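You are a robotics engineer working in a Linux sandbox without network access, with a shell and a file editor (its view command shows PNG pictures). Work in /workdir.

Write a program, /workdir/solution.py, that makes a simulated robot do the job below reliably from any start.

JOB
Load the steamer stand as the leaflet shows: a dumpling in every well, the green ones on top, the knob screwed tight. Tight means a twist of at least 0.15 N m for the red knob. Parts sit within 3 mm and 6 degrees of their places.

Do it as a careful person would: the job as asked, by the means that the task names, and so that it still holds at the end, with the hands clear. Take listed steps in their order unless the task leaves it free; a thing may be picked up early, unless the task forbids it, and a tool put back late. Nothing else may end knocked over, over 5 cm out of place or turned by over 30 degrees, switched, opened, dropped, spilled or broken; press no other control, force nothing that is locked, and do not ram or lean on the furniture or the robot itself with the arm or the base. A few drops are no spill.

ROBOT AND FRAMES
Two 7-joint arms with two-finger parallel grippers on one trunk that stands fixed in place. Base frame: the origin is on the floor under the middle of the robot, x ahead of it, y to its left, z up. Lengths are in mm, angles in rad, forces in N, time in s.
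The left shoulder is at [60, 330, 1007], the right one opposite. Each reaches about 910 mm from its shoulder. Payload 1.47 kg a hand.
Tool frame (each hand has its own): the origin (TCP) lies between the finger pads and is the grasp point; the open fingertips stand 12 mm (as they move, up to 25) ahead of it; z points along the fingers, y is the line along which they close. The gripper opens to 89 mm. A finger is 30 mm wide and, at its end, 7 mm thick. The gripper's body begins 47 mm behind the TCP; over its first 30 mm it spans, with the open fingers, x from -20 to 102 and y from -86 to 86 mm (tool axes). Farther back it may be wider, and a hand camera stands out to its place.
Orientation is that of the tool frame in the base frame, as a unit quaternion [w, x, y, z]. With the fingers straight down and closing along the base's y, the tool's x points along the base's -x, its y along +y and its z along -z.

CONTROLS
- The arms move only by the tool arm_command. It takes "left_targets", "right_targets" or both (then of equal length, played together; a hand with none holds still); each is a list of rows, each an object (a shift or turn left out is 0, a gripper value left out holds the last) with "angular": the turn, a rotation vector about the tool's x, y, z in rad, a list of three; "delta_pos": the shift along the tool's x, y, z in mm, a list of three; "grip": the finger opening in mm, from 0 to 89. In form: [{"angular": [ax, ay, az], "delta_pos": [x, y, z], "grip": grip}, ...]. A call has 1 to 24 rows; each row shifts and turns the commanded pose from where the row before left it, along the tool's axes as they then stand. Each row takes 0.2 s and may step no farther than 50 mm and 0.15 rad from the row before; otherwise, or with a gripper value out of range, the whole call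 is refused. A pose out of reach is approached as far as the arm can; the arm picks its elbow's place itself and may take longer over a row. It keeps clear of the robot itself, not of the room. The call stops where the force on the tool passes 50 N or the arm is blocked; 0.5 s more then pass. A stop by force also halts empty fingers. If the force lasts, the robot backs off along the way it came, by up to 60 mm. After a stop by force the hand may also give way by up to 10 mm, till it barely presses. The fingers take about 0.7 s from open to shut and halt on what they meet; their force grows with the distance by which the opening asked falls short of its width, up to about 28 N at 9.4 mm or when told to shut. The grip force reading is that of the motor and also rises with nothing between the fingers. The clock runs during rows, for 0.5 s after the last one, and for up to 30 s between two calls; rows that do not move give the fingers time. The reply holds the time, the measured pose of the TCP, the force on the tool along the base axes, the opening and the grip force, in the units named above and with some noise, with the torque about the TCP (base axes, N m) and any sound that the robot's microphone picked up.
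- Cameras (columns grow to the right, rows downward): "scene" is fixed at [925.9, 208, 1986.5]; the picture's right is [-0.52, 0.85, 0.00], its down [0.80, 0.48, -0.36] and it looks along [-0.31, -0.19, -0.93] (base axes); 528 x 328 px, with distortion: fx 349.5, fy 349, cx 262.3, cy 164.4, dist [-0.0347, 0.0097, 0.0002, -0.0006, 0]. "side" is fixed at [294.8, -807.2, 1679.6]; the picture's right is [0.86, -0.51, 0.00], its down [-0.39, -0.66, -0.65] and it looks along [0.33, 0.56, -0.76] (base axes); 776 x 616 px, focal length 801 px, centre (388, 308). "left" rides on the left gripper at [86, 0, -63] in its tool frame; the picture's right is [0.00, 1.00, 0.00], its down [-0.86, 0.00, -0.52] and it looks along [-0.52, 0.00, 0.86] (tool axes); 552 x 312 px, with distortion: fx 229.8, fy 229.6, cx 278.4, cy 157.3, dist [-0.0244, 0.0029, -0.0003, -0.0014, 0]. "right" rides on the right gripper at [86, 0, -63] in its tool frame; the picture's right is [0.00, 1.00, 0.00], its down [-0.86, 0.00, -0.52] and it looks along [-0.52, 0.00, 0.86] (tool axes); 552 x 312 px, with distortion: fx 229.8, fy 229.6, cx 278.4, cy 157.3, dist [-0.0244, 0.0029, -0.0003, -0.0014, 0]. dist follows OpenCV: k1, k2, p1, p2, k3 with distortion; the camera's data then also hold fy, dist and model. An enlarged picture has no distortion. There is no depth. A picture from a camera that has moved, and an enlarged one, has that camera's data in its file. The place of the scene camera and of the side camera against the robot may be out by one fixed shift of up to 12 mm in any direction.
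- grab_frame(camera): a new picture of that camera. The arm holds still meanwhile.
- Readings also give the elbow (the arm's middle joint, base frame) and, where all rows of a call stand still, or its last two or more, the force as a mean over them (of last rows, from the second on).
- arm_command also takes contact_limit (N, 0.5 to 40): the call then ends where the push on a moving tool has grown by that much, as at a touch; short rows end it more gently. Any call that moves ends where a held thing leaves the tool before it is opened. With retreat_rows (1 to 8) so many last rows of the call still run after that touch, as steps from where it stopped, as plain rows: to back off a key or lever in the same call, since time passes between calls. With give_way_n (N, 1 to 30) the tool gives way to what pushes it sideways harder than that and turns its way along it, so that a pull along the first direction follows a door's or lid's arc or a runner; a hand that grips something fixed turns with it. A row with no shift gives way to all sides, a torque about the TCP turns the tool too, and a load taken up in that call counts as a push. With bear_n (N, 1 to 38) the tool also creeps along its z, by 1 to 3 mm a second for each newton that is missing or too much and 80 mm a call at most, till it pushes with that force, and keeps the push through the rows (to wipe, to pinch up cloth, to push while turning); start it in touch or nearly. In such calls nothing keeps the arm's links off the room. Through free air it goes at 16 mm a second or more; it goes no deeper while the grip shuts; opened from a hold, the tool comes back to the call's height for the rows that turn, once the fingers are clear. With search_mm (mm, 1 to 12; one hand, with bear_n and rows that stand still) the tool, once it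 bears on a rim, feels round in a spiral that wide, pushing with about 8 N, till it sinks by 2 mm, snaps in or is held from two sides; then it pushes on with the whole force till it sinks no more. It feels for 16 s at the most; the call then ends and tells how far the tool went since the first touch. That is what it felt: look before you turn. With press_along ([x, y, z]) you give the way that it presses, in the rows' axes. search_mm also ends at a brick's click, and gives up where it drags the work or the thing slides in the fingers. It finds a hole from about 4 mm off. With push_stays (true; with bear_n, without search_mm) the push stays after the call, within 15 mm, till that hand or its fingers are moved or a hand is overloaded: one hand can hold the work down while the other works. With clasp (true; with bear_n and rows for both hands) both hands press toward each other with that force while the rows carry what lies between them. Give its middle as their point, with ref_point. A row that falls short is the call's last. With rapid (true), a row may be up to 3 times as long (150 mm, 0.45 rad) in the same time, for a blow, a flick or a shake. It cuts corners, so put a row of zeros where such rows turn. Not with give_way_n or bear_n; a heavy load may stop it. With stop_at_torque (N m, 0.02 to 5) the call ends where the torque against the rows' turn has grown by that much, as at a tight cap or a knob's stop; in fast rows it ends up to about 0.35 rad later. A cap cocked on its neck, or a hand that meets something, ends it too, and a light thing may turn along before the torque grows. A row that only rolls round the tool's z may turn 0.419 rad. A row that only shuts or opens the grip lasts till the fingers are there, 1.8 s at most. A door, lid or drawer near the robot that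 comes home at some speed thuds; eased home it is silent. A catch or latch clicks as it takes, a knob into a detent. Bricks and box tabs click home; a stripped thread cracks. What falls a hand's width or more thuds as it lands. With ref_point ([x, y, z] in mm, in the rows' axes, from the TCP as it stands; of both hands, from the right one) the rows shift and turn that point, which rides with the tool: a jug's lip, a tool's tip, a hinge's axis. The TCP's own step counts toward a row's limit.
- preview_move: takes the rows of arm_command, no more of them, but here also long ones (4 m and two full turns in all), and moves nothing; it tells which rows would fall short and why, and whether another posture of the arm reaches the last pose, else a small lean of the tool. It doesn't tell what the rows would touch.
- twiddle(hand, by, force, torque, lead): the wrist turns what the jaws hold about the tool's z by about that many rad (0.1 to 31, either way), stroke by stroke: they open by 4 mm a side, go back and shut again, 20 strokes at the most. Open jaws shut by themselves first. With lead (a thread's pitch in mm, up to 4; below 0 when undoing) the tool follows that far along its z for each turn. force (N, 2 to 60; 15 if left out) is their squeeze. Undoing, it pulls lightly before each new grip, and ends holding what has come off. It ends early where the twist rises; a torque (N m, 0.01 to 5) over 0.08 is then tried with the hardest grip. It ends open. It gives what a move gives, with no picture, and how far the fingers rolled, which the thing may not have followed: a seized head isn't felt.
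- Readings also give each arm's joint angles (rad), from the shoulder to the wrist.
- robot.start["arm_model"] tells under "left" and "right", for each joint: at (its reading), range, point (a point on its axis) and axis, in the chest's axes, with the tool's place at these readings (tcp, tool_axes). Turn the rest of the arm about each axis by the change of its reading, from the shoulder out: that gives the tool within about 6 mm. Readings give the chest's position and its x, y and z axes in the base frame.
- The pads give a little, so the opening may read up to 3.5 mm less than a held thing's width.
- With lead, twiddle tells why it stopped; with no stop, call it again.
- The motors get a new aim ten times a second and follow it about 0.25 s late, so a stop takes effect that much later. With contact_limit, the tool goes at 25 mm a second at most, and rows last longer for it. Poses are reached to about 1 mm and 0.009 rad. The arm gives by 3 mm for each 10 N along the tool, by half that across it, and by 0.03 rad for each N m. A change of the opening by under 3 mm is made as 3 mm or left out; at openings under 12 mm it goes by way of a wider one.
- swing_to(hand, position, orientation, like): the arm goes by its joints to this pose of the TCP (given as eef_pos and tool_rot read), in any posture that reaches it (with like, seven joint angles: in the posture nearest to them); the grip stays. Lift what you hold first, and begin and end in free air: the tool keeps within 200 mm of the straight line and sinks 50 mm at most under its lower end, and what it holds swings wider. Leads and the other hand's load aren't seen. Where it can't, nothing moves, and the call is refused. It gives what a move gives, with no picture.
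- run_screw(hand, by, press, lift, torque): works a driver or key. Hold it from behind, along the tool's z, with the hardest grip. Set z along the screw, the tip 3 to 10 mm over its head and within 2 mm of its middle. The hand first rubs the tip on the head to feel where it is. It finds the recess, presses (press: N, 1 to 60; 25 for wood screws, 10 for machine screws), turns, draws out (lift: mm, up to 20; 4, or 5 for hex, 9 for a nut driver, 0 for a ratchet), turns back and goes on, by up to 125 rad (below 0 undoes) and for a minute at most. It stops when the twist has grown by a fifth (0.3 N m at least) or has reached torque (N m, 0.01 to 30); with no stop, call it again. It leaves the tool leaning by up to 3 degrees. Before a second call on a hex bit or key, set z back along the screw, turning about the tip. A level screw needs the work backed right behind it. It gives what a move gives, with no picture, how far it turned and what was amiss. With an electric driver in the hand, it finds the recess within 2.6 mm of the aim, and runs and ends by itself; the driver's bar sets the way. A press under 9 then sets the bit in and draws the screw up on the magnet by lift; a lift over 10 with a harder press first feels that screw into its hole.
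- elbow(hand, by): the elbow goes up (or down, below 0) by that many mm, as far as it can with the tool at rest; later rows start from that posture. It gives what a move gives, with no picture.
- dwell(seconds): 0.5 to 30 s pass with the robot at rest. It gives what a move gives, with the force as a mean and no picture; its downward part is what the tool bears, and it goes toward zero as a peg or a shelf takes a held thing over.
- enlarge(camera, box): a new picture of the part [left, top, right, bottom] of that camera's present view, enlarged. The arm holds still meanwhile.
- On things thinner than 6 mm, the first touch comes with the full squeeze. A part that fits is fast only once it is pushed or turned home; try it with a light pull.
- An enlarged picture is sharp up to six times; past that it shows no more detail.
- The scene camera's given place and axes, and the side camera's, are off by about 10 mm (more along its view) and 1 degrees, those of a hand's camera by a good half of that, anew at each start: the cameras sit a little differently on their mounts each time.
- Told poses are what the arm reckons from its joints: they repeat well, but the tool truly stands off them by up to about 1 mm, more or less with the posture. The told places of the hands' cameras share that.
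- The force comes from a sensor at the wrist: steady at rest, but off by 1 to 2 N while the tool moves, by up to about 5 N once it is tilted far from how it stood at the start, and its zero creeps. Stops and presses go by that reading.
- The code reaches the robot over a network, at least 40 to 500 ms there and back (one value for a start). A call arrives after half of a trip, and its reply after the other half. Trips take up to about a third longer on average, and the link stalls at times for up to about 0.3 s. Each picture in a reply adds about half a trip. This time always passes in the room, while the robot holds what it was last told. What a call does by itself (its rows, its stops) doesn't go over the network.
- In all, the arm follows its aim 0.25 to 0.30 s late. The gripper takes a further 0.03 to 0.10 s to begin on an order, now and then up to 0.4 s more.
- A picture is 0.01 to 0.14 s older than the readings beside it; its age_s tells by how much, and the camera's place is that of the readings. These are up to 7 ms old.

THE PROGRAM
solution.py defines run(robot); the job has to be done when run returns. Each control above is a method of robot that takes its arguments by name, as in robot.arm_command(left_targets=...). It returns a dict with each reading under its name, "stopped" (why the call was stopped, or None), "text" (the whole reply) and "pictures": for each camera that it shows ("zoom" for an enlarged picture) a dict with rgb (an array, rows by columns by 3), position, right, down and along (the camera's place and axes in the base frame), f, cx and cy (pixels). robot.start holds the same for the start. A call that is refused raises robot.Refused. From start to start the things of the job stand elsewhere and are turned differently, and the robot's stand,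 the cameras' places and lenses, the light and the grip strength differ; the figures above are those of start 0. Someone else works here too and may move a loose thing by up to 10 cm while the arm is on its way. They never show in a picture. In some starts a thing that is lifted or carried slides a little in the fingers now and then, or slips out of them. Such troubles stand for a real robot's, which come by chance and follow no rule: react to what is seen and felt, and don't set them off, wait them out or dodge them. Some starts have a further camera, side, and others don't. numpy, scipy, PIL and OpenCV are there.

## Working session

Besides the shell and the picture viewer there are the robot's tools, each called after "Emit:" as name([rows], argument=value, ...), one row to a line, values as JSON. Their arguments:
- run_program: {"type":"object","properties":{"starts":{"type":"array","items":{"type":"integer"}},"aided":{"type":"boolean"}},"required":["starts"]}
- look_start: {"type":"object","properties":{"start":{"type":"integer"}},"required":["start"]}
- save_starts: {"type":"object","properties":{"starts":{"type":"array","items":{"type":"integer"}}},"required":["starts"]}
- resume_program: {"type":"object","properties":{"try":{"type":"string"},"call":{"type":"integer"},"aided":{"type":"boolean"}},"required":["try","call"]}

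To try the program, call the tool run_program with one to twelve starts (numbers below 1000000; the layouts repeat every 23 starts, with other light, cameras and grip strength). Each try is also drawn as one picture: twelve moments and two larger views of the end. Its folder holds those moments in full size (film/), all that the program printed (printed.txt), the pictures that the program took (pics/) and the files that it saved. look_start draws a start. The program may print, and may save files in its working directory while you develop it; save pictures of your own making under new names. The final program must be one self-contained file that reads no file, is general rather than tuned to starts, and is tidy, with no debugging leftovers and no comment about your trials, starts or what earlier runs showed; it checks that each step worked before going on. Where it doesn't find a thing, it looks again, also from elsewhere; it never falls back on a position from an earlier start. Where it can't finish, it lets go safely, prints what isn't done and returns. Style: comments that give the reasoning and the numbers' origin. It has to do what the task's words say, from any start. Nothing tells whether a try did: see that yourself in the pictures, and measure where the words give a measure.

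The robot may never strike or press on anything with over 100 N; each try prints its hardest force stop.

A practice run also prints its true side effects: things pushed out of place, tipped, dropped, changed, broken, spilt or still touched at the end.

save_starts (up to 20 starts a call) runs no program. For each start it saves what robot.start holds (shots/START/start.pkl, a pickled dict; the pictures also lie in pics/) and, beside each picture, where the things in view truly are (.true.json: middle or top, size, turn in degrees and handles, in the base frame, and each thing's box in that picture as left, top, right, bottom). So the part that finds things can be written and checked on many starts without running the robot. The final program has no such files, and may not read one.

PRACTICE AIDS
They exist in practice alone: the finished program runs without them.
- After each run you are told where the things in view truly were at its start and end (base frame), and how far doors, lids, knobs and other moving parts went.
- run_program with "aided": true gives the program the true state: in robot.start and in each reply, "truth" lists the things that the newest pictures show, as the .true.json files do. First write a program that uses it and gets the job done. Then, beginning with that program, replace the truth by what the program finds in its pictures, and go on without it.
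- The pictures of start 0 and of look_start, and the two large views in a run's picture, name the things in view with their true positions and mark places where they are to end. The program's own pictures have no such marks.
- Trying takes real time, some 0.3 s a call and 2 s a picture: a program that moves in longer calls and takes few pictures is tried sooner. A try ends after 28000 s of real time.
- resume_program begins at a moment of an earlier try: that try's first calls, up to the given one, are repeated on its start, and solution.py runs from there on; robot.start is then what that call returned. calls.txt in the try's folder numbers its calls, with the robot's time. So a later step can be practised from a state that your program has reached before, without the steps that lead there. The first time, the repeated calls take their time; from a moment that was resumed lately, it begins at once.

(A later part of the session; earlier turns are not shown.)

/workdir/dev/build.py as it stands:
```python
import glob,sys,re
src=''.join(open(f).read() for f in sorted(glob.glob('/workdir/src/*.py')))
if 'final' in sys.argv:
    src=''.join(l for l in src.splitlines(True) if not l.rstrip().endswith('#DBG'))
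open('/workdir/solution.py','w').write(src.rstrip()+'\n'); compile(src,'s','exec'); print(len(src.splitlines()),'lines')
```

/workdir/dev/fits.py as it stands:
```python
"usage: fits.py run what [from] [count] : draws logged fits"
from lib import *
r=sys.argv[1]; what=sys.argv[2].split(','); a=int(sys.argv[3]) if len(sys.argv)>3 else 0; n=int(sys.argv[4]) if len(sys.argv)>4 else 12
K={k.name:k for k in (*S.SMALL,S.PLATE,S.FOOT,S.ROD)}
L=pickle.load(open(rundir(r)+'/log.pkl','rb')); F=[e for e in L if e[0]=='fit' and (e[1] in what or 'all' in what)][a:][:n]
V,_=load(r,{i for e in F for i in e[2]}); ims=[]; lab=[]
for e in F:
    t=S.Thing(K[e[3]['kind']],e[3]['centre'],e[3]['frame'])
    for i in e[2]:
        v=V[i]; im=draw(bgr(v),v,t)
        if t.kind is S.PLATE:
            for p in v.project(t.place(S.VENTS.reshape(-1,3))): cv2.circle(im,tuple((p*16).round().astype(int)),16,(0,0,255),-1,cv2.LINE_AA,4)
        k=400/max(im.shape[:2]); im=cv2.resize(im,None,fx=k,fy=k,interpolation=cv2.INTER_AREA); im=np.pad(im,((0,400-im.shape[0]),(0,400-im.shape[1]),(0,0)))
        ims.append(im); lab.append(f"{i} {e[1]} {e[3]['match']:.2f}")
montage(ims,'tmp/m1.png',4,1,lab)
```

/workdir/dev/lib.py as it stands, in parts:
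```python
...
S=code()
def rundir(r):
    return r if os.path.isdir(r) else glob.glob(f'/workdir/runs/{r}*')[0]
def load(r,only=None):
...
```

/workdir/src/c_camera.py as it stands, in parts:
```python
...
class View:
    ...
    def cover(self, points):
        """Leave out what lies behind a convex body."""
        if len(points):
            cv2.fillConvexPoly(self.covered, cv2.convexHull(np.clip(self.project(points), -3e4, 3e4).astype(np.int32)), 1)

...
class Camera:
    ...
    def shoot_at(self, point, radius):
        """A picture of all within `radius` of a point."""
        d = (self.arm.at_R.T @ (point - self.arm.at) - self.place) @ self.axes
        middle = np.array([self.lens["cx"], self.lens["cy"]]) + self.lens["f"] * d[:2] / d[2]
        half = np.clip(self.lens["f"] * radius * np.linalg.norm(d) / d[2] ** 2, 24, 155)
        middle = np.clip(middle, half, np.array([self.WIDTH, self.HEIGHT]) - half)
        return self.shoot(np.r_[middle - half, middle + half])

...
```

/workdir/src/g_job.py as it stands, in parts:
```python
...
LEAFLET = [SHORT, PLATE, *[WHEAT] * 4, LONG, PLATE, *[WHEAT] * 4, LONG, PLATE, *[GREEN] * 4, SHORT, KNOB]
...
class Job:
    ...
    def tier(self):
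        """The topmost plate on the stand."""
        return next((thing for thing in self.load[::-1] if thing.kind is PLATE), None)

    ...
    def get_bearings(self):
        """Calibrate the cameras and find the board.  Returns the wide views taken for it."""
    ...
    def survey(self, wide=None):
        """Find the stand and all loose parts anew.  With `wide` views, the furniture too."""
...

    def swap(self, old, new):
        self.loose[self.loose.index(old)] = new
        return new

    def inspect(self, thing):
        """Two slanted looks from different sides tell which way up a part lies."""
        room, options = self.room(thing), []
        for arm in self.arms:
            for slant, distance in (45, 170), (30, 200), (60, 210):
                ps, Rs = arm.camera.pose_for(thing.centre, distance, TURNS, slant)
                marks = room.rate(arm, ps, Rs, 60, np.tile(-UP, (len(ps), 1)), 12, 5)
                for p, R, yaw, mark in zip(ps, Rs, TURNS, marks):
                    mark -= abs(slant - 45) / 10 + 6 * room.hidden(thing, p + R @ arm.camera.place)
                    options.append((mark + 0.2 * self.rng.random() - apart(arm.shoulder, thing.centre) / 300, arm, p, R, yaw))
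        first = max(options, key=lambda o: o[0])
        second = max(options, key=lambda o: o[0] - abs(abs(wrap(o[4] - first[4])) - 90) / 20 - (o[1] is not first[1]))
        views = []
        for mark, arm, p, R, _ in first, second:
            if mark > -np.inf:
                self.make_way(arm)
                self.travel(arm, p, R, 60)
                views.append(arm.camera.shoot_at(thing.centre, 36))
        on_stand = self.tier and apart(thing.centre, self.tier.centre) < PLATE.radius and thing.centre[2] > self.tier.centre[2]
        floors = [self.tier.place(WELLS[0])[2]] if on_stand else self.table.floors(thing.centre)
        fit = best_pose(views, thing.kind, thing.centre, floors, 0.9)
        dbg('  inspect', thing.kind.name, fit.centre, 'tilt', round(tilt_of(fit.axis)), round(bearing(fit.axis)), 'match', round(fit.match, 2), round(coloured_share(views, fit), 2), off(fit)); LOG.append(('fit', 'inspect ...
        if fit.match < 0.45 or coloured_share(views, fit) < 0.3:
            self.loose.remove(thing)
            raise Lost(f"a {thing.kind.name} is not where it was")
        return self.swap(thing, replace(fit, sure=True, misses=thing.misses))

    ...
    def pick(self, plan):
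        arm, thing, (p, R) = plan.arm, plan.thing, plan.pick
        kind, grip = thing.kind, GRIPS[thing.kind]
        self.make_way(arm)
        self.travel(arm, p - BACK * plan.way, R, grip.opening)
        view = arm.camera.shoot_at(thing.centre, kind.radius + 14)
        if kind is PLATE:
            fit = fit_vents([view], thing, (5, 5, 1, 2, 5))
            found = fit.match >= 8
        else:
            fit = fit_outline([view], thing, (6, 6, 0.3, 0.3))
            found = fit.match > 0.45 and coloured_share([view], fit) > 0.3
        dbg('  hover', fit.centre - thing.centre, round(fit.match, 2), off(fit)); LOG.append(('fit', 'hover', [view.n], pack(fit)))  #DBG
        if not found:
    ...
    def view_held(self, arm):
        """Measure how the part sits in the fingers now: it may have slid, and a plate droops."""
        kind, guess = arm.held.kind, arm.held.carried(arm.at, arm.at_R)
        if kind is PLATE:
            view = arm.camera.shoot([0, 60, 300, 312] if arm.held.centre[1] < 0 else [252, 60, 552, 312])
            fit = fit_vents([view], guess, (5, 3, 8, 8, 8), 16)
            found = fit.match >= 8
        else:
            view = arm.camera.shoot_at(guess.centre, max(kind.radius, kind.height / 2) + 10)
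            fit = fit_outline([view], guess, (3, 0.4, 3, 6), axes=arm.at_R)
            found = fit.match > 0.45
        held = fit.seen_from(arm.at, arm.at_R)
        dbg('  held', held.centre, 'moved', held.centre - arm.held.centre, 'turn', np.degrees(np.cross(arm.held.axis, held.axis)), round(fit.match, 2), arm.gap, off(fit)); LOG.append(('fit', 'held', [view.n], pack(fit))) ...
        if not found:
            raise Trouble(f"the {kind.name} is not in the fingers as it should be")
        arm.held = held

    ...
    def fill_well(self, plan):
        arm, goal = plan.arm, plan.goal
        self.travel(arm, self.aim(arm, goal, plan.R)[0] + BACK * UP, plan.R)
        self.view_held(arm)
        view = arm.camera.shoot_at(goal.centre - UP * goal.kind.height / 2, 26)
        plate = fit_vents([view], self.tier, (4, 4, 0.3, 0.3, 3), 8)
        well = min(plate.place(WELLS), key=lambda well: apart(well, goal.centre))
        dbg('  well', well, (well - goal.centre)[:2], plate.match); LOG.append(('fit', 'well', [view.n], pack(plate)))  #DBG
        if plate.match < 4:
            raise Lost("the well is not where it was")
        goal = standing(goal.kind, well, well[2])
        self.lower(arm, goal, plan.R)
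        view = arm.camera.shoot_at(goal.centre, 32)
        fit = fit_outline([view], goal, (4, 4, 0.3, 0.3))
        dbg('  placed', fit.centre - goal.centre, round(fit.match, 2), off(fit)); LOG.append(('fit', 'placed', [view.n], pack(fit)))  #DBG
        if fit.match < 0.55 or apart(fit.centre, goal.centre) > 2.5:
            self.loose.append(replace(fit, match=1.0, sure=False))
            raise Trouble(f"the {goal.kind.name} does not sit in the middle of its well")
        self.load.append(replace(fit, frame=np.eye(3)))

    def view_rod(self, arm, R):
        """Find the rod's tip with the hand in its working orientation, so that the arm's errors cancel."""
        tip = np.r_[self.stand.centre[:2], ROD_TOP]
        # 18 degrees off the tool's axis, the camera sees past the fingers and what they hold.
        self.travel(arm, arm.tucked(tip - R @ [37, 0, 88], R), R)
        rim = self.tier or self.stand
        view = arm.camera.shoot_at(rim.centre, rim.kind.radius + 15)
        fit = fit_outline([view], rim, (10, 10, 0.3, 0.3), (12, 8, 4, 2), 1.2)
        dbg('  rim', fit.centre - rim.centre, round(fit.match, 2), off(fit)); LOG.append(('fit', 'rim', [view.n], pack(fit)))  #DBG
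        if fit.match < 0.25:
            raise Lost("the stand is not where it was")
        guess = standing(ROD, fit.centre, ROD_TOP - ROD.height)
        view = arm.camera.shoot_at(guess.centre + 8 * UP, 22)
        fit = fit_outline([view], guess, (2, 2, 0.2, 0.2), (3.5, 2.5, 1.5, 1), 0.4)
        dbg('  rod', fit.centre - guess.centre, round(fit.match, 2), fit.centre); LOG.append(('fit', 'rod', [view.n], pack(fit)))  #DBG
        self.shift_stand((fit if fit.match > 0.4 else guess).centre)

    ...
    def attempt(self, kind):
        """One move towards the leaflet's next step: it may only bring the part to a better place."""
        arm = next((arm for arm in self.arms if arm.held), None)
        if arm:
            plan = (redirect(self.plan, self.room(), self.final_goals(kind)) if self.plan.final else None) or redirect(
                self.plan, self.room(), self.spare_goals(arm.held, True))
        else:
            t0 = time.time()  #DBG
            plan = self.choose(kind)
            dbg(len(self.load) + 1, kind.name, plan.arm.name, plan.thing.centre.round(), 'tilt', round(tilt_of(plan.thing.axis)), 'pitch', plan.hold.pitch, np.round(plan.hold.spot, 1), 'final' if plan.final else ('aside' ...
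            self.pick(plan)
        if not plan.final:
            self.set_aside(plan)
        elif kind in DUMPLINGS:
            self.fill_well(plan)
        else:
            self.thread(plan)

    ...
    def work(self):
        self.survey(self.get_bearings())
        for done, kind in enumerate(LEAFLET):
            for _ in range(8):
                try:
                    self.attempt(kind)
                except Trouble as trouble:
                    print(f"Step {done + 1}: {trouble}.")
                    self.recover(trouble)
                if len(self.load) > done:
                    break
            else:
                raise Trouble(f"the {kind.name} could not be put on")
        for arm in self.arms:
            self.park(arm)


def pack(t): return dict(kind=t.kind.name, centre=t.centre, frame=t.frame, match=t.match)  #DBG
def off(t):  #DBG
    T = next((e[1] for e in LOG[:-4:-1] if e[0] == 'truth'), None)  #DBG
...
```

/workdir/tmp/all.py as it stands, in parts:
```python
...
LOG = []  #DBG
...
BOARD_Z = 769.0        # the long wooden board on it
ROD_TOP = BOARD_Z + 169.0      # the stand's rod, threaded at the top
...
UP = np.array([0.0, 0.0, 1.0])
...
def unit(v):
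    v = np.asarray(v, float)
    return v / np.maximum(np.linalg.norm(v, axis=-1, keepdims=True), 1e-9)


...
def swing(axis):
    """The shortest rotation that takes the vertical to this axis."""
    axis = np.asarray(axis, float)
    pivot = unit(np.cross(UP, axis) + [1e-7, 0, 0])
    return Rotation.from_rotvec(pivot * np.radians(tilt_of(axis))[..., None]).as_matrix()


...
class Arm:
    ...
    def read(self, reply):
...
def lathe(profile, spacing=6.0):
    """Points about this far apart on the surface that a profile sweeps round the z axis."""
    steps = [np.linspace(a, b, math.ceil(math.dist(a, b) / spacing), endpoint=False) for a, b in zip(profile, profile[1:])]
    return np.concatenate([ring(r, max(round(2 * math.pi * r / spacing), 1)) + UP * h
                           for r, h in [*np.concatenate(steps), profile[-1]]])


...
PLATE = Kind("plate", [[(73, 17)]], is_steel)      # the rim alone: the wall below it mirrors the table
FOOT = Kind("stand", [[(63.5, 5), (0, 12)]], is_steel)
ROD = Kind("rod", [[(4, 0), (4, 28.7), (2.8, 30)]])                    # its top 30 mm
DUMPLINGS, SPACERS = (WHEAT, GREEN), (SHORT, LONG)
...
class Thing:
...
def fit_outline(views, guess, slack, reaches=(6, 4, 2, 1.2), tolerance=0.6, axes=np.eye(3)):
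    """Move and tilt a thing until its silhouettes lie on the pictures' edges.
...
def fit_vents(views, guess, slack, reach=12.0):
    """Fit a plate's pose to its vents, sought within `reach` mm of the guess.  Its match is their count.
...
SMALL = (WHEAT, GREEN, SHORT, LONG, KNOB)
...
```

View /workdir/tmp/m1.png

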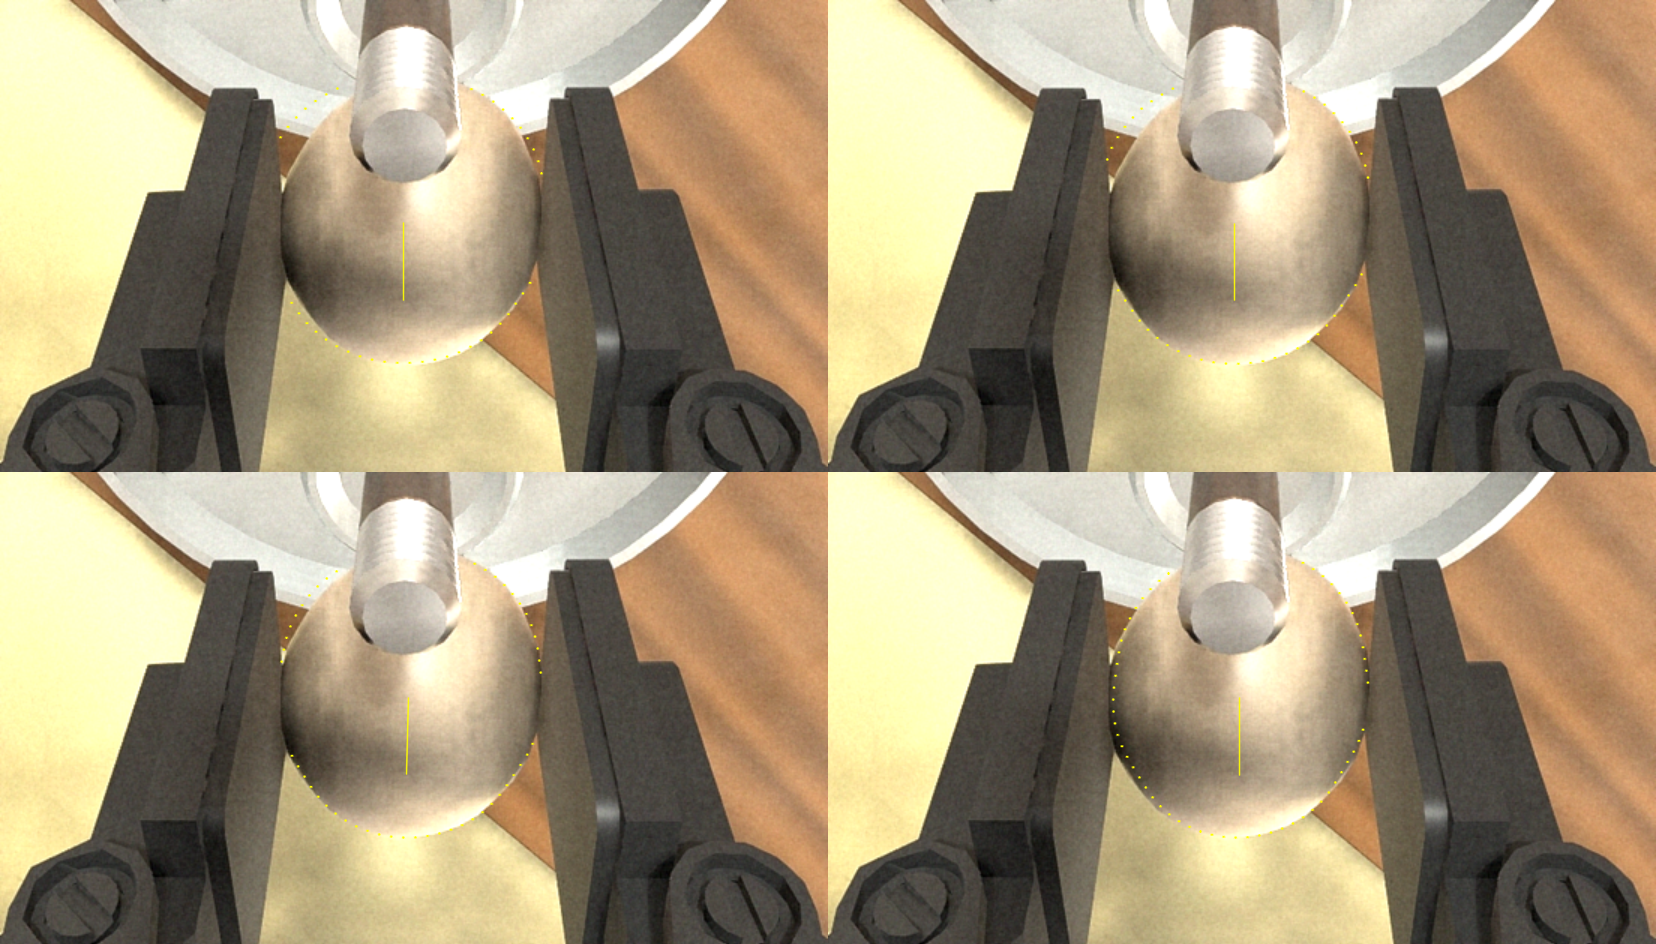

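```bash
cd /workdir && python3 - <<'E'
p='src/g_job.py'; s=open(p).read()
s=s.replace('''    def swap(self, old, new):''','''    def snap(self, arm, point, radius):
        """A close view of a point, without what the rod hides there."""
        view = arm.camera.shoot_at(point, radius)
        rod = lathe([(5.5, BOARD_Z), (5.5, ROD_TOP + 1)]) + self.stand.centre * [1, 1, 0]
        depth = (rod - view.C) @ unit(point - view.C)
        view.cover(rod[(depth > 10) & (depth < np.linalg.norm(point - view.C) - 12)])
        return view

    def swap(self, old, new):''')
s=s.replace("views.append(arm.camera.shoot_at(thing.centre, 36))","views.append(self.snap(arm, thing.centre, 36))")
s=s.replace("view = arm.camera.shoot_at(thing.centre, kind.radius + 14)","view = self.snap(arm, thing.centre, kind.radius + 14)")
s=s.replace('''            view = arm.camera.shoot_at(guess.centre, max(kind.radius, kind.height / 2) + 10)
            fit = fit_outline([view], guess, (3, 0.4, 3, 6), axes=arm.at_R)
            found = fit.match > 0.45
''','''            view = self.snap(arm, guess.centre, max(kind.radius, kind.height / 2) + 10)
            squash = 1 - arm.gap / (2 * kind.radius) if kind in DUMPLINGS else 0
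            guess.frame = (np.eye(3) - squash * np.outer(arm.at_R[:, 1], arm.at_R[:, 1])) @ guess.frame
            fit = fit_outline([view], guess, (3, 0.4, 3, 6), axes=arm.at_R)
            fit.frame = swing(unit(fit.axis))
            found = fit.match > 0.4
''')
s=s.replace('''        view = arm.camera.shoot_at(goal.centre - UP * goal.kind.height / 2, 26)
        plate = fit_vents([view], self.tier, (4, 4, 0.3, 0.3, 3), 8)
''','''        view = self.snap(arm, self.tier.centre, PLATE.radius)
        plate = fit_vents([view], self.tier, (4, 4, 0.3, 0.3, 3), 8)
        if plate.match < 4:        # the rod may hide the last free well
            plate = fit_outline([view], self.tier, (4, 4, 0.3, 0.3), (6, 4, 2), 1.2)
''')
s=s.replace("if plate.match < 4:\n            raise Lost","if plate.match < 0.35:\n            raise Lost")
s=s.replace("view = arm.camera.shoot_at(goal.centre, 32)","view = self.snap(arm, goal.centre, 32)")
s=s.replace("view = arm.camera.shoot_at(rim.centre, rim.kind.radius + 15)","view = self.snap(arm, rim.centre, rim.kind.radius + 15)")
s=s.replace('''        self.survey(self.get_bearings())
        for done, kind in enumerate(LEAFLET):
            for _ in range(8):
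''','''        if not restore(self):  #DBG
         self.survey(self.get_bearings())
        for done, kind in enumerate(LEAFLET):
            if done < len(self.load): continue  #DBG
            for _ in range(8):
                dump(self)  #DBG
''')
s=s.replace('''def pack(t): return dict(kind=t.kind.name, centre=t.centre, frame=t.frame, match=t.match)  #DBG
''','''def pack(t): return t and dict(t.__dict__, kind=t.kind.name)  #DBG
def unpack(d): return d and Thing(**dict(d, kind={k.name: k for k in (*SMALL, PLATE, FOOT, ROD)}[d['kind']]))  #DBG
def dump(j): LOG.append(('state', dict(table=j.table.__dict__, loose=[pack(t) for t in j.loose], load=[pack(t) for t in j.load], stand=pack(j.stand), clock=max(a.clock for a in j.arms), arms=[({k: v for k, v in a.__dict__.items() if k not in ('robot', 'camera', 'held')}, {k: v for k, v in a.camera.__dict__.items() if k not in ('arm', 'lens')}, {k: v for k, v in a.camera.lens.items() if k != 'rgb'}, pack(a.held)) for a in j.arms])))  #DBG
def restore(j, d=None):  #DBG
    d = d or getattr(j.robot, 'state', None)  #DBG
    if not d: return False  #DBG
    j.table.__dict__.update(d['table']); j.loose, j.load, j.stand = [unpack(t) for t in d['loose']], [unpack(t) for t in d['load']], unpack(d['stand'])  #DBG
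    for a, (A, C, lens, held) in zip(j.arms, d['arms']): a.__dict__.update(A); a.camera.__dict__.update(C); a.camera.lens = lens; a.held = unpack(held)  #DBG
    return True  #DBG
''')
s=s.replace('''    t0 = time.time()  #DBG
    try:  #DBG
''','''    t0 = time.time()  #DBG
    if robot.start['clock'] > 0:  #DBG
        robot.state = pickle.load(open('/workdir/tmp/state.pkl', 'rb')); robot.start = pickle.load(open('/workdir/shots/0/start.pkl', 'rb'))  #DBG
    try:  #DBG
''')
open(p,'w').write(s)
p='dev/lib.py'; s=open(p).read()
s+='''
def states(r): return [e[1] for e in pickle.load(open(rundir(r)+'/log.pkl','rb')) if e[0]=='state']
def job(state):
    j=S.Job(types.SimpleNamespace(start=pickle.load(open('/workdir/shots/0/start.pkl','rb')))); S.restore(j,state); return j
'''
open(p,'w').write(s)
p='dev/fits.py'; s=open(p).read()
s=s.replace("k=400/max(im.shape[:2]); im=cv2.resize(im,None,fx=k,fy=k,interpolation=cv2.INTER_AREA); im=np.pad(im,((0,400-im.shape[0]),(0,400-im.shape[1]),(0,0)))","im=cv2.resize(im,(400,228),interpolation=cv2.INTER_AREA)")
open(p,'w').write(s)
E
python3 dev/build.py
```

```text
1635 lines
```

Emit:
run_program(starts=[0,6], aided=true)

```text
start 0: the program ran to its end; ended at 0 s after 0 calls; force stops 0; side effects: none; picture: runs/019_start0/film.png
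truly, at the start (base frame, mm): steamer stand middle [578.0, 40.0, 853.0], turned -90.0 degrees; short spacer middle [521.0, -64.0, 780.0], turned 129.0 degrees; steamer plate middle [631.0, 582.0, 777.0], turned -67.0 degrees; wheat dumpling middle [630.0, -151.0, 783.0], turned 73.0 degrees; wheat dumpling middle [559.0, -291.0, 783.0], turned 71.0 degrees; wheat dumpling middle [487.0, -151.0, 783.0], turned 104.0 degrees; wheat dumpling middle [655.0, -218.0, 783.0], turned 77.0 degrees; long spacer middle [444.0, -7.0, 788.0], turned 24.0 degrees; steamer plate middle [516.0, 352.0, 777.0], turned -70.0 degrees; wheat dumpling middle [557.0, -358.0, 783.0], turned 71.0 degrees; wheat dumpling middle [622.0, -377.0, 783.0], turned 96.0 degrees; wheat dumpling middle [663.0, -315.0, 783.0], turned -125.0 degrees; wheat dumpling middle [559.0, -146.0, 783.0], turned -101.0 degrees; long spacer middle [603.0, -70.0, 788.0], turned -90.0 degrees; steamer plate middle [600.0, 204.0, 777.0], turned -50.0 degrees; spinach dumpling middle [693.0, -405.0, 779.0], turned 142.0 degrees
truly, at the end (base frame, mm): steamer stand middle [578.0, 40.0, 853.0], turned -90.0 degrees; short spacer middle [521.0, -64.0, 780.0], turned 129.0 degrees; steamer plate middle [631.0, 582.0, 777.0], turned -67.0 degrees; wheat dumpling middle [630.0, -151.0, 783.0], turned 73.0 degrees; wheat dumpling middle [559.0, -291.0, 783.0], turned 71.0 degrees; wheat dumpling middle [487.0, -151.0, 783.0], turned 104.0 degrees; wheat dumpling middle [655.0, -218.0, 783.0], turned 77.0 degrees; long spacer middle [444.0, -7.0, 788.0], turned 24.0 degrees; steamer plate middle [516.0, 352.0, 777.0], turned -70.0 degrees; wheat dumpling middle [557.0, -358.0, 783.0], turned 71.0 degrees; wheat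 dumpling middle [622.0, -377.0, 783.0], turned 96.0 degrees; wheat dumpling middle [663.0, -315.0, 783.0], turned -125.0 degrees; wheat dumpling middle [559.0, -146.0, 783.0], turned -101.0 degrees; long spacer middle [603.0, -70.0, 788.0], turned -90.0 degrees; steamer plate middle [600.0, 204.0, 777.0], turned -50.0 degrees; spinach dumpling middle [693.0, -405.0, 779.0], turned 142.0 degrees
Traceback (most recent call last):
  File "solution.py", line 1632, in run
    Job(robot).work()
    ~~~~~~~~~~~~~~~^^
  File "solution.py", line 1594, in work
    if not restore(self):  #DBG
           ~~~~~~~^^^^^^
  File "solution.py", line 1619, in restore
    j.table.__dict__.update(d['table']); j.loose, j.load, j.stand = [unpack(t) for t in d['loose']], [unpack(t) for t in d['load']], unpack(d['stand'])  #DBG
                            ~^^^^^^^^^
TypeError: 'function' object is not subscriptable
real 0

start 6: the program ran to its end; ended at 0 s after 0 calls; force stops 0; side effects: none; picture: runs/019_start6/film.png
truly, at the start (base frame, mm): steamer stand middle [628.0, 40.0, 853.0], turned -90.0 degrees; short spacer middle [497.0, 27.0, 780.0], turned 163.0 degrees; steamer plate middle [599.0, 562.0, 777.0], turned 26.0 degrees; wheat dumpling middle [680.0, -151.0, 783.0], turned 73.0 degrees; wheat dumpling middle [588.0, -285.0, 783.0], turned -86.0 degrees; wheat dumpling middle [614.0, -132.0, 783.0], turned 167.0 degrees; wheat dumpling middle [522.0, -55.0, 783.0], turned 119.0 degrees; long spacer middle [578.0, -78.0, 788.0], turned 113.0 degrees; steamer plate middle [566.0, 352.0, 777.0], turned -70.0 degrees; wheat dumpling middle [729.0, -382.0, 783.0], turned -3.0 degrees; wheat dumpling middle [527.0, -201.0, 783.0], turned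 119.0 degrees; wheat dumpling middle [658.0, -226.0, 783.0], turned 72.0 degrees; wheat dumpling middle [724.0, -222.0, 783.0], turned 55.0 degrees; long spacer middle [543.0, -136.0, 788.0], turned 43.0 degrees; steamer plate middle [650.0, 204.0, 777.0], turned -50.0 degrees; spinach dumpling middle [502.0, -285.0, 783.0], turned -15.0 degrees
truly, at the end (base frame, mm): steamer stand middle [628.0, 40.0, 853.0], turned -90.0 degrees; short spacer middle [497.0, 27.0, 780.0], turned 163.0 degrees; steamer plate middle [599.0, 562.0, 777.0], turned 26.0 degrees; wheat dumpling middle [680.0, -151.0, 783.0], turned 73.0 degrees; wheat dumpling middle [588.0, -285.0, 783.0], turned -86.0 degrees; wheat dumpling middle [614.0, -132.0, 783.0], turned 167.0 degrees; wheat dumpling middle [522.0, -55.0, 783.0], turned 119.0 degrees; long spacer middle [578.0, -78.0, 788.0], turned 113.0 degrees; steamer plate middle [566.0, 352.0, 777.0], turned -70.0 degrees; wheat dumpling middle [729.0, -382.0, 783.0], turned -3.0 degrees; wheat dumpling middle [527.0, -201.0, 783.0], turned 119.0 degrees; wheat dumpling middle [658.0, -226.0, 783.0], turned 72.0 degrees; wheat dumpling middle [724.0, -222.0, 783.0], turned 55.0 degrees; long spacer middle [543.0, -136.0, 788.0], turned 43.0 degrees; steamer plate middle [650.0, 204.0, 777.0], turned -50.0 degrees; spinach dumpling middle [502.0, -285.0, 783.0], turned -15.0 degrees
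Traceback (most recent call last):
  File "solution.py", line 1632, in run
    Job(robot).work()
    ~~~~~~~~~~~~~~~^^
  File "solution.py", line 1594, in work
    if not restore(self):  #DBG
           ~~~~~~~^^^^^^
  File "solution.py", line 1619, in restore
    j.table.__dict__.update(d['table']); j.loose, j.load, j.stand = [unpack(t) for t in d['loose']], [unpack(t) for t in d['load']], unpack(d['stand'])  #DBG
                            ~^^^^^^^^^
TypeError: 'function' object is not subscriptable
real 0
```

```bash
cd /workdir && python3 - <<'E'
p='src/g_job.py'; s=open(p).read()
s=s.replace("d = d or getattr(j.robot, 'state', None)  #DBG","d = d or globals().get('RESUME')  #DBG")
s=s.replace("robot.state = pickle.load","globals()['RESUME'] = pickle.load")
open(p,'w').write(s)
E
python3 dev/build.py
```

```text
1635 lines
```

Emit:
run_program(starts=[0,6], aided=true)

```text
start 0: the program ran to its end; ended at 431 s after 285 calls; force stops 0; side effects: st ball4 is still touched; picture: runs/020_start0/film.png
truly, at the start (base frame, mm): steamer stand middle [578.0, 40.0, 853.0], turned -90.0 degrees; short spacer middle [521.0, -64.0, 780.0], turned 129.0 degrees; steamer plate middle [631.0, 582.0, 777.0], turned -67.0 degrees; wheat dumpling middle [630.0, -151.0, 783.0], turned 73.0 degrees; wheat dumpling middle [559.0, -291.0, 783.0], turned 71.0 degrees; wheat dumpling middle [487.0, -151.0, 783.0], turned 104.0 degrees; wheat dumpling middle [655.0, -218.0, 783.0], turned 77.0 degrees; long spacer middle [444.0, -7.0, 788.0], turned 24.0 degrees; steamer plate middle [516.0, 352.0, 777.0], turned -70.0 degrees; wheat dumpling middle [557.0, -358.0, 783.0], turned 71.0 degrees; wheat dumpling middle [622.0, -377.0, 783.0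], turned 96.0 degrees; wheat dumpling middle [663.0, -315.0, 783.0], turned -125.0 degrees; wheat dumpling middle [559.0, -146.0, 783.0], turned -101.0 degrees; long spacer middle [603.0, -70.0, 788.0], turned -90.0 degrees; steamer plate middle [600.0, 204.0, 777.0], turned -50.0 degrees; spinach dumpling middle [693.0, -405.0, 779.0], turned 142.0 degrees
truly, at the end (base frame, mm): steamer stand middle [576.0, 40.0, 853.0], turned -90.0 degrees; short spacer middle [576.0, 40.0, 792.0], turned 142.0 degrees; steamer plate middle [631.0, 582.0, 777.0], turned -67.0 degrees; wheat dumpling middle [605.0, 10.0, 821.0], turned 104.0 degrees; wheat dumpling middle [607.0, 10.0, 867.0], turned 101.0 degrees; wheat dumpling middle [545.0, 70.0, 822.0], turned 120.0 degrees; wheat dumpling middle [545.0, 10.0, 821.0], turned 48.0 degrees; long spacer middle [444.0, -7.0, 788.0], turned 24.0 degrees; steamer plate middle [576.0, 39.0, 857.0], turned -90.0 degrees; wheat dumpling middle [600.0, 11.0, 987.0], turned 85.0 degrees; wheat dumpling middle [622.0, -377.0, 783.0], turned 96.0 degrees; wheat dumpling middle [663.0, -315.0, 783.0], turned -125.0 degrees; wheat dumpling middle [605.0, 71.0, 821.0], turned -131.0 degrees; long spacer middle [576.0, 40.0, 830.0], turned 111.0 degrees; steamer plate middle [575.0, 40.0, 811.0], turned -90.0 degrees; spinach dumpling middle [693.0, -405.0, 778.0], turned 142.0 degrees
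-0.5]
  placed [ 0.53  0.82 -0.01] 0.96 <[ 0.63 -0.72  0.12] 0 101.0>
10 wheat dumpling right [ 557. -358.  783.] tilt 0 pitch 0 [ 5.   0.  24.5] final mark -1.3 clock 404.5 plan 3.3
  hover [ 0.03  0.07 -0.02] 0.8 <[0.15 0.17 0.48] 0 71.0>
  grip 34.4 2.9 err [ 1.28  1.13 -0.14]
   !! right None ['right hand out of reach, approached as far as the arm can: row 13 (row 13: joint 1 at its end (1 is at the shoulder); short by 6.0 mm and 0.0 rad)'] [ 595.7    6.4 1004.9] [ 0.3  0.4 -0.7]
Step 10: a pose was out of reach.
   !! right None ['right hand out of reach, approached as far as the arm can: row 1 (row 1: joint 1 at its end (1 is at the shoulder); short by 20.0 mm and 0.0 rad)'] [ 597.3    5.6 1005.1] [ 0.2 -0.3 -0.5]
Step 10: a pose was out of reach.
   !! right None ['right hand out of reach, approached as far as the arm can: row 1 (row 1: joint 1 at its end (1 is at the shoulder); short by 20.0 mm and 0.0 rad)'] [ 597.1    5.8 1005. ] [ 0.4 -0.1 -0.5]
Step 10: a pose was out of reach.
   !! right None ['right hand out of reach, approached as far as the arm can: row 1 (row 1: joint 1 at its end (1 is at the shoulder); short by 20.0 mm and 0.0 rad)'] [ 597.8    6.8 1004.8] [ 0.4 -0.5 -0.3]
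Step 10: a pose was out of reach.
   !! right None ['right hand out of reach, approached as far as the arm can: row 1 (row 1: joint 1 at its end (1 is at the shoulder); short by 20.0 mm and 0.0 rad)'] [ 597.7    6.8 1005. ] [ 0.3 -0.5 -0.5]
Step 10: a pose was out of reach.
   !! right None ['right hand out of reach, approached as far as the arm can: row 1 (row 1: joint 1 at its end (1 is at the shoulder); short by 20.0 mm and 0.0 rad)'] [ 598.3    7.3 1004.9] [ 0.3 -0.3 -0.6]
Step 10: a pose was out of reach.
   !! right None ['right hand out of reach, approached as far as the arm can: row 1 (row 1: joint 1 at its end (1 is at the shoulder); short by 20.0 mm and 0.017 rad)'] [ 597.4    8.4 1004.7] [ 0.4 -0.2 -0.2]
Step 10: a pose was out of reach.
   !! right None ['right hand out of reach, approached as far as the arm can: row 1 (row 1: joint 1 at its end (1 is at the shoulder); short by 29.0 mm and 0.017 rad)'] [ 597.5    8.3 1004.7] [ 0.2 -0.4 -0.4]
Step 10: a pose was out of reach.
Traceback (most recent call last):
  File "solution.py", line 1632, in run
    Job(robot).work()
    ~~~~~~~~~~~~~~~^^
  File "solution.py", line 1608, in work
    raise Trouble(f"the {kind.name} could not be put on")
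<run_path>.Trouble: the wheat dumpling could not be put on
real 673

start 6: the program ran to its end; ended at 1089 s after 565 calls; force stops 0; side effects: none; picture: runs/020_start6/film.png
truly, at the start (base frame, mm): steamer stand middle [628.0, 40.0, 853.0], turned -90.0 degrees; short spacer middle [497.0, 27.0, 780.0], turned 163.0 degrees; steamer plate middle [599.0, 562.0, 777.0], turned 26.0 degrees; wheat dumpling middle [680.0, -151.0, 783.0], turned 73.0 degrees; wheat dumpling middle [588.0, -285.0, 783.0], turned -86.0 degrees; wheat dumpling middle [614.0, -132.0, 783.0], turned 167.0 degrees; wheat dumpling middle [522.0, -55.0, 783.0], turned 119.0 degrees; long spacer middle [578.0, -78.0, 788.0], turned 113.0 degrees; steamer plate middle [566.0, 352.0, 777.0], turned -70.0 degrees; wheat dumpling middle [729.0, -382.0, 783.0], turned -3.0 degrees; wheat dumpling middle [527.0, -201.0, 783.0], turned 119.0 degrees; wheat dumpling middle [658.0, -226.0, 783.0], turned 72.0 degrees; wheat dumpling middle [724.0, -222.0, 783.0], turned 55.0 degrees; long spacer middle [543.0, -136.0, 788.0], turned 43.0 degrees; steamer plate middle [650.0, 204.0, 777.0], turned -50.0 degrees; spinach dumpling middle [502.0, -285.0, 783.0], turned -15.0 degrees
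truly, at the end (base frame, mm): steamer stand middle [628.0, 41.0, 853.0], turned -90.0 degrees; short spacer middle [497.0, 27.0, 780.0], turned 163.0 degrees; steamer plate middle [599.0, 562.0, 777.0], turned 26.0 degrees; wheat dumpling middle [599.0, 11.0, 821.0], turned 90.0 degrees; wheat dumpling middle [659.0, 10.0, 867.0], turned -55.0 degrees; wheat dumpling middle [597.0, 72.0, 821.0], turned -178.0 degrees; wheat dumpling middle [658.0, 71.0, 822.0], turned 118.0 degrees; long spacer middle [629.0, 42.0, 830.0], turned 92.0 degrees; steamer plate middle [628.0, 41.0, 857.0], turned -90.0 degrees; wheat dumpling middle [715.0, -348.0, 783.0], turned 4.0 degrees; wheat dumpling middle [658.0, 12.0, 821.0], turned 148.0 degrees; wheat dumpling middle [598.0, 11.0, 867.0], turned 71.0 degrees; wheat dumpling middle [598.0, 71.0, 867.0], turned 55.0 degrees; long spacer middle [525.0, -162.0, 778.0], turned -34.0 degrees; steamer plate middle [628.0, 42.0, 811.0], turned -90.0 degrees; spinach dumpling middle [502.0, -285.0, 783.0], turned -15.0 degrees
 0.9, 0.94, 0.87]), ('short spacer', [0.82]), ('long spacer', [0.63]), ('knob', [0.98]), ('plate', [78.0])]
     poses 0.43 [(np.float64(0.75), 19, 173, np.float64(762.4)), (np.float64(0.73), 174, -63, np.float64(761.1)), (np.float64(0.77), 9, -1, np.float64(764.3)), (np.float64(0.76), 171, -112, np.float64(761.0))]
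  inspect wheat dumpling [ 712.11 -345.55  783.49] tilt 0 0 match 0.43 1.0 <[-2.89  2.45  0.49] 0 4.0>
Step 12: a wheat dumpling is not where it was.
   !! right None ['right hand out of reach, approached as far as the arm can: row 5 (row 5: joint 1 at its end (1 is at the shoulder); short by 6.0 mm and 0.0 rad)'] [ 581.    98.9 1015.9] [ 0.5  0.7 -0.3]
Traceback (most recent call last):
  File "solution.py", line 1601, in work
    self.attempt(kind)
    ~~~~~~~~~~~~^^^^^^
  File "solution.py", line 1573, in attempt
    plan = self.choose(kind)
  File "solution.py", line 1353, in choose
    thing = things[i] = self.inspect(thing)
                        ~~~~~~~~~~~~^^^^^^^
  File "solution.py", line 1292, in inspect
    raise Lost(f"a {thing.kind.name} is not where it was")
<run_path>.Lost: a wheat dumpling is not where it was

During handling of the above exception, another exception occurred:

Traceback (most recent call last):
  File "solution.py", line 1632, in run
    Job(robot).work()
    ~~~~~~~~~~~~~~~^^
  File "solution.py", line 1604, in work
    self.recover(trouble)
    ~~~~~~~~~~~~^^^^^^^^^
  File "solution.py", line 1591, in recover
    self.survey()
    ~~~~~~~~~~~^^
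  File "solution.py", line 1226, in survey
    views = self.scan(wide, 0.0 if self.stand is None else self.rng.uniform(-40, 40))
  File "solution.py", line 1216, in scan
    self.overhead(arm, max(middle[0] + x - 58, 440), middle[1] + arm.side * y + offset)
    ~~~~~~~~~~~~~^^^^^^^^^^^^^^^^^^^^^^^^^^^^^^^^^^^^^^^^^^^^^^^^^^^^^^^^^^^^^^^^^^^^^^
  File "solution.py", line 1183, in overhead
    arm.fly(*arm.camera.pose_for(np.array([x, y, BOARD_Z]), 340, 180, 0))
    ~~~~~~~^^^^^^^^^^^^^^^^^^^^^^^^^^^^^^^^^^^^^^^^^^^^^^^^^^^^^^^^^^^^^^
  File "solution.py", line 249, in fly
    self.follow(self.tucked(ps, Rs), Rs, rest=2)
    ~~~~~~~~~~~^^^^^^^^^^^^^^^^^^^^^^^^^^^^^^^^^
  File "solution.py", line 230, in follow
    return self.send(rows + [{}] * rest, **options)
           ~~~~~~~~~^^^^^^^^^^^^^^^^^^^^^^^^^^^^^^^
  File "solution.py", line 211, in send
    raise Trouble(reply["stopped"] or "a pose was out of reach")
<run_path>.Trouble: a pose was out of reach
real 1499
```

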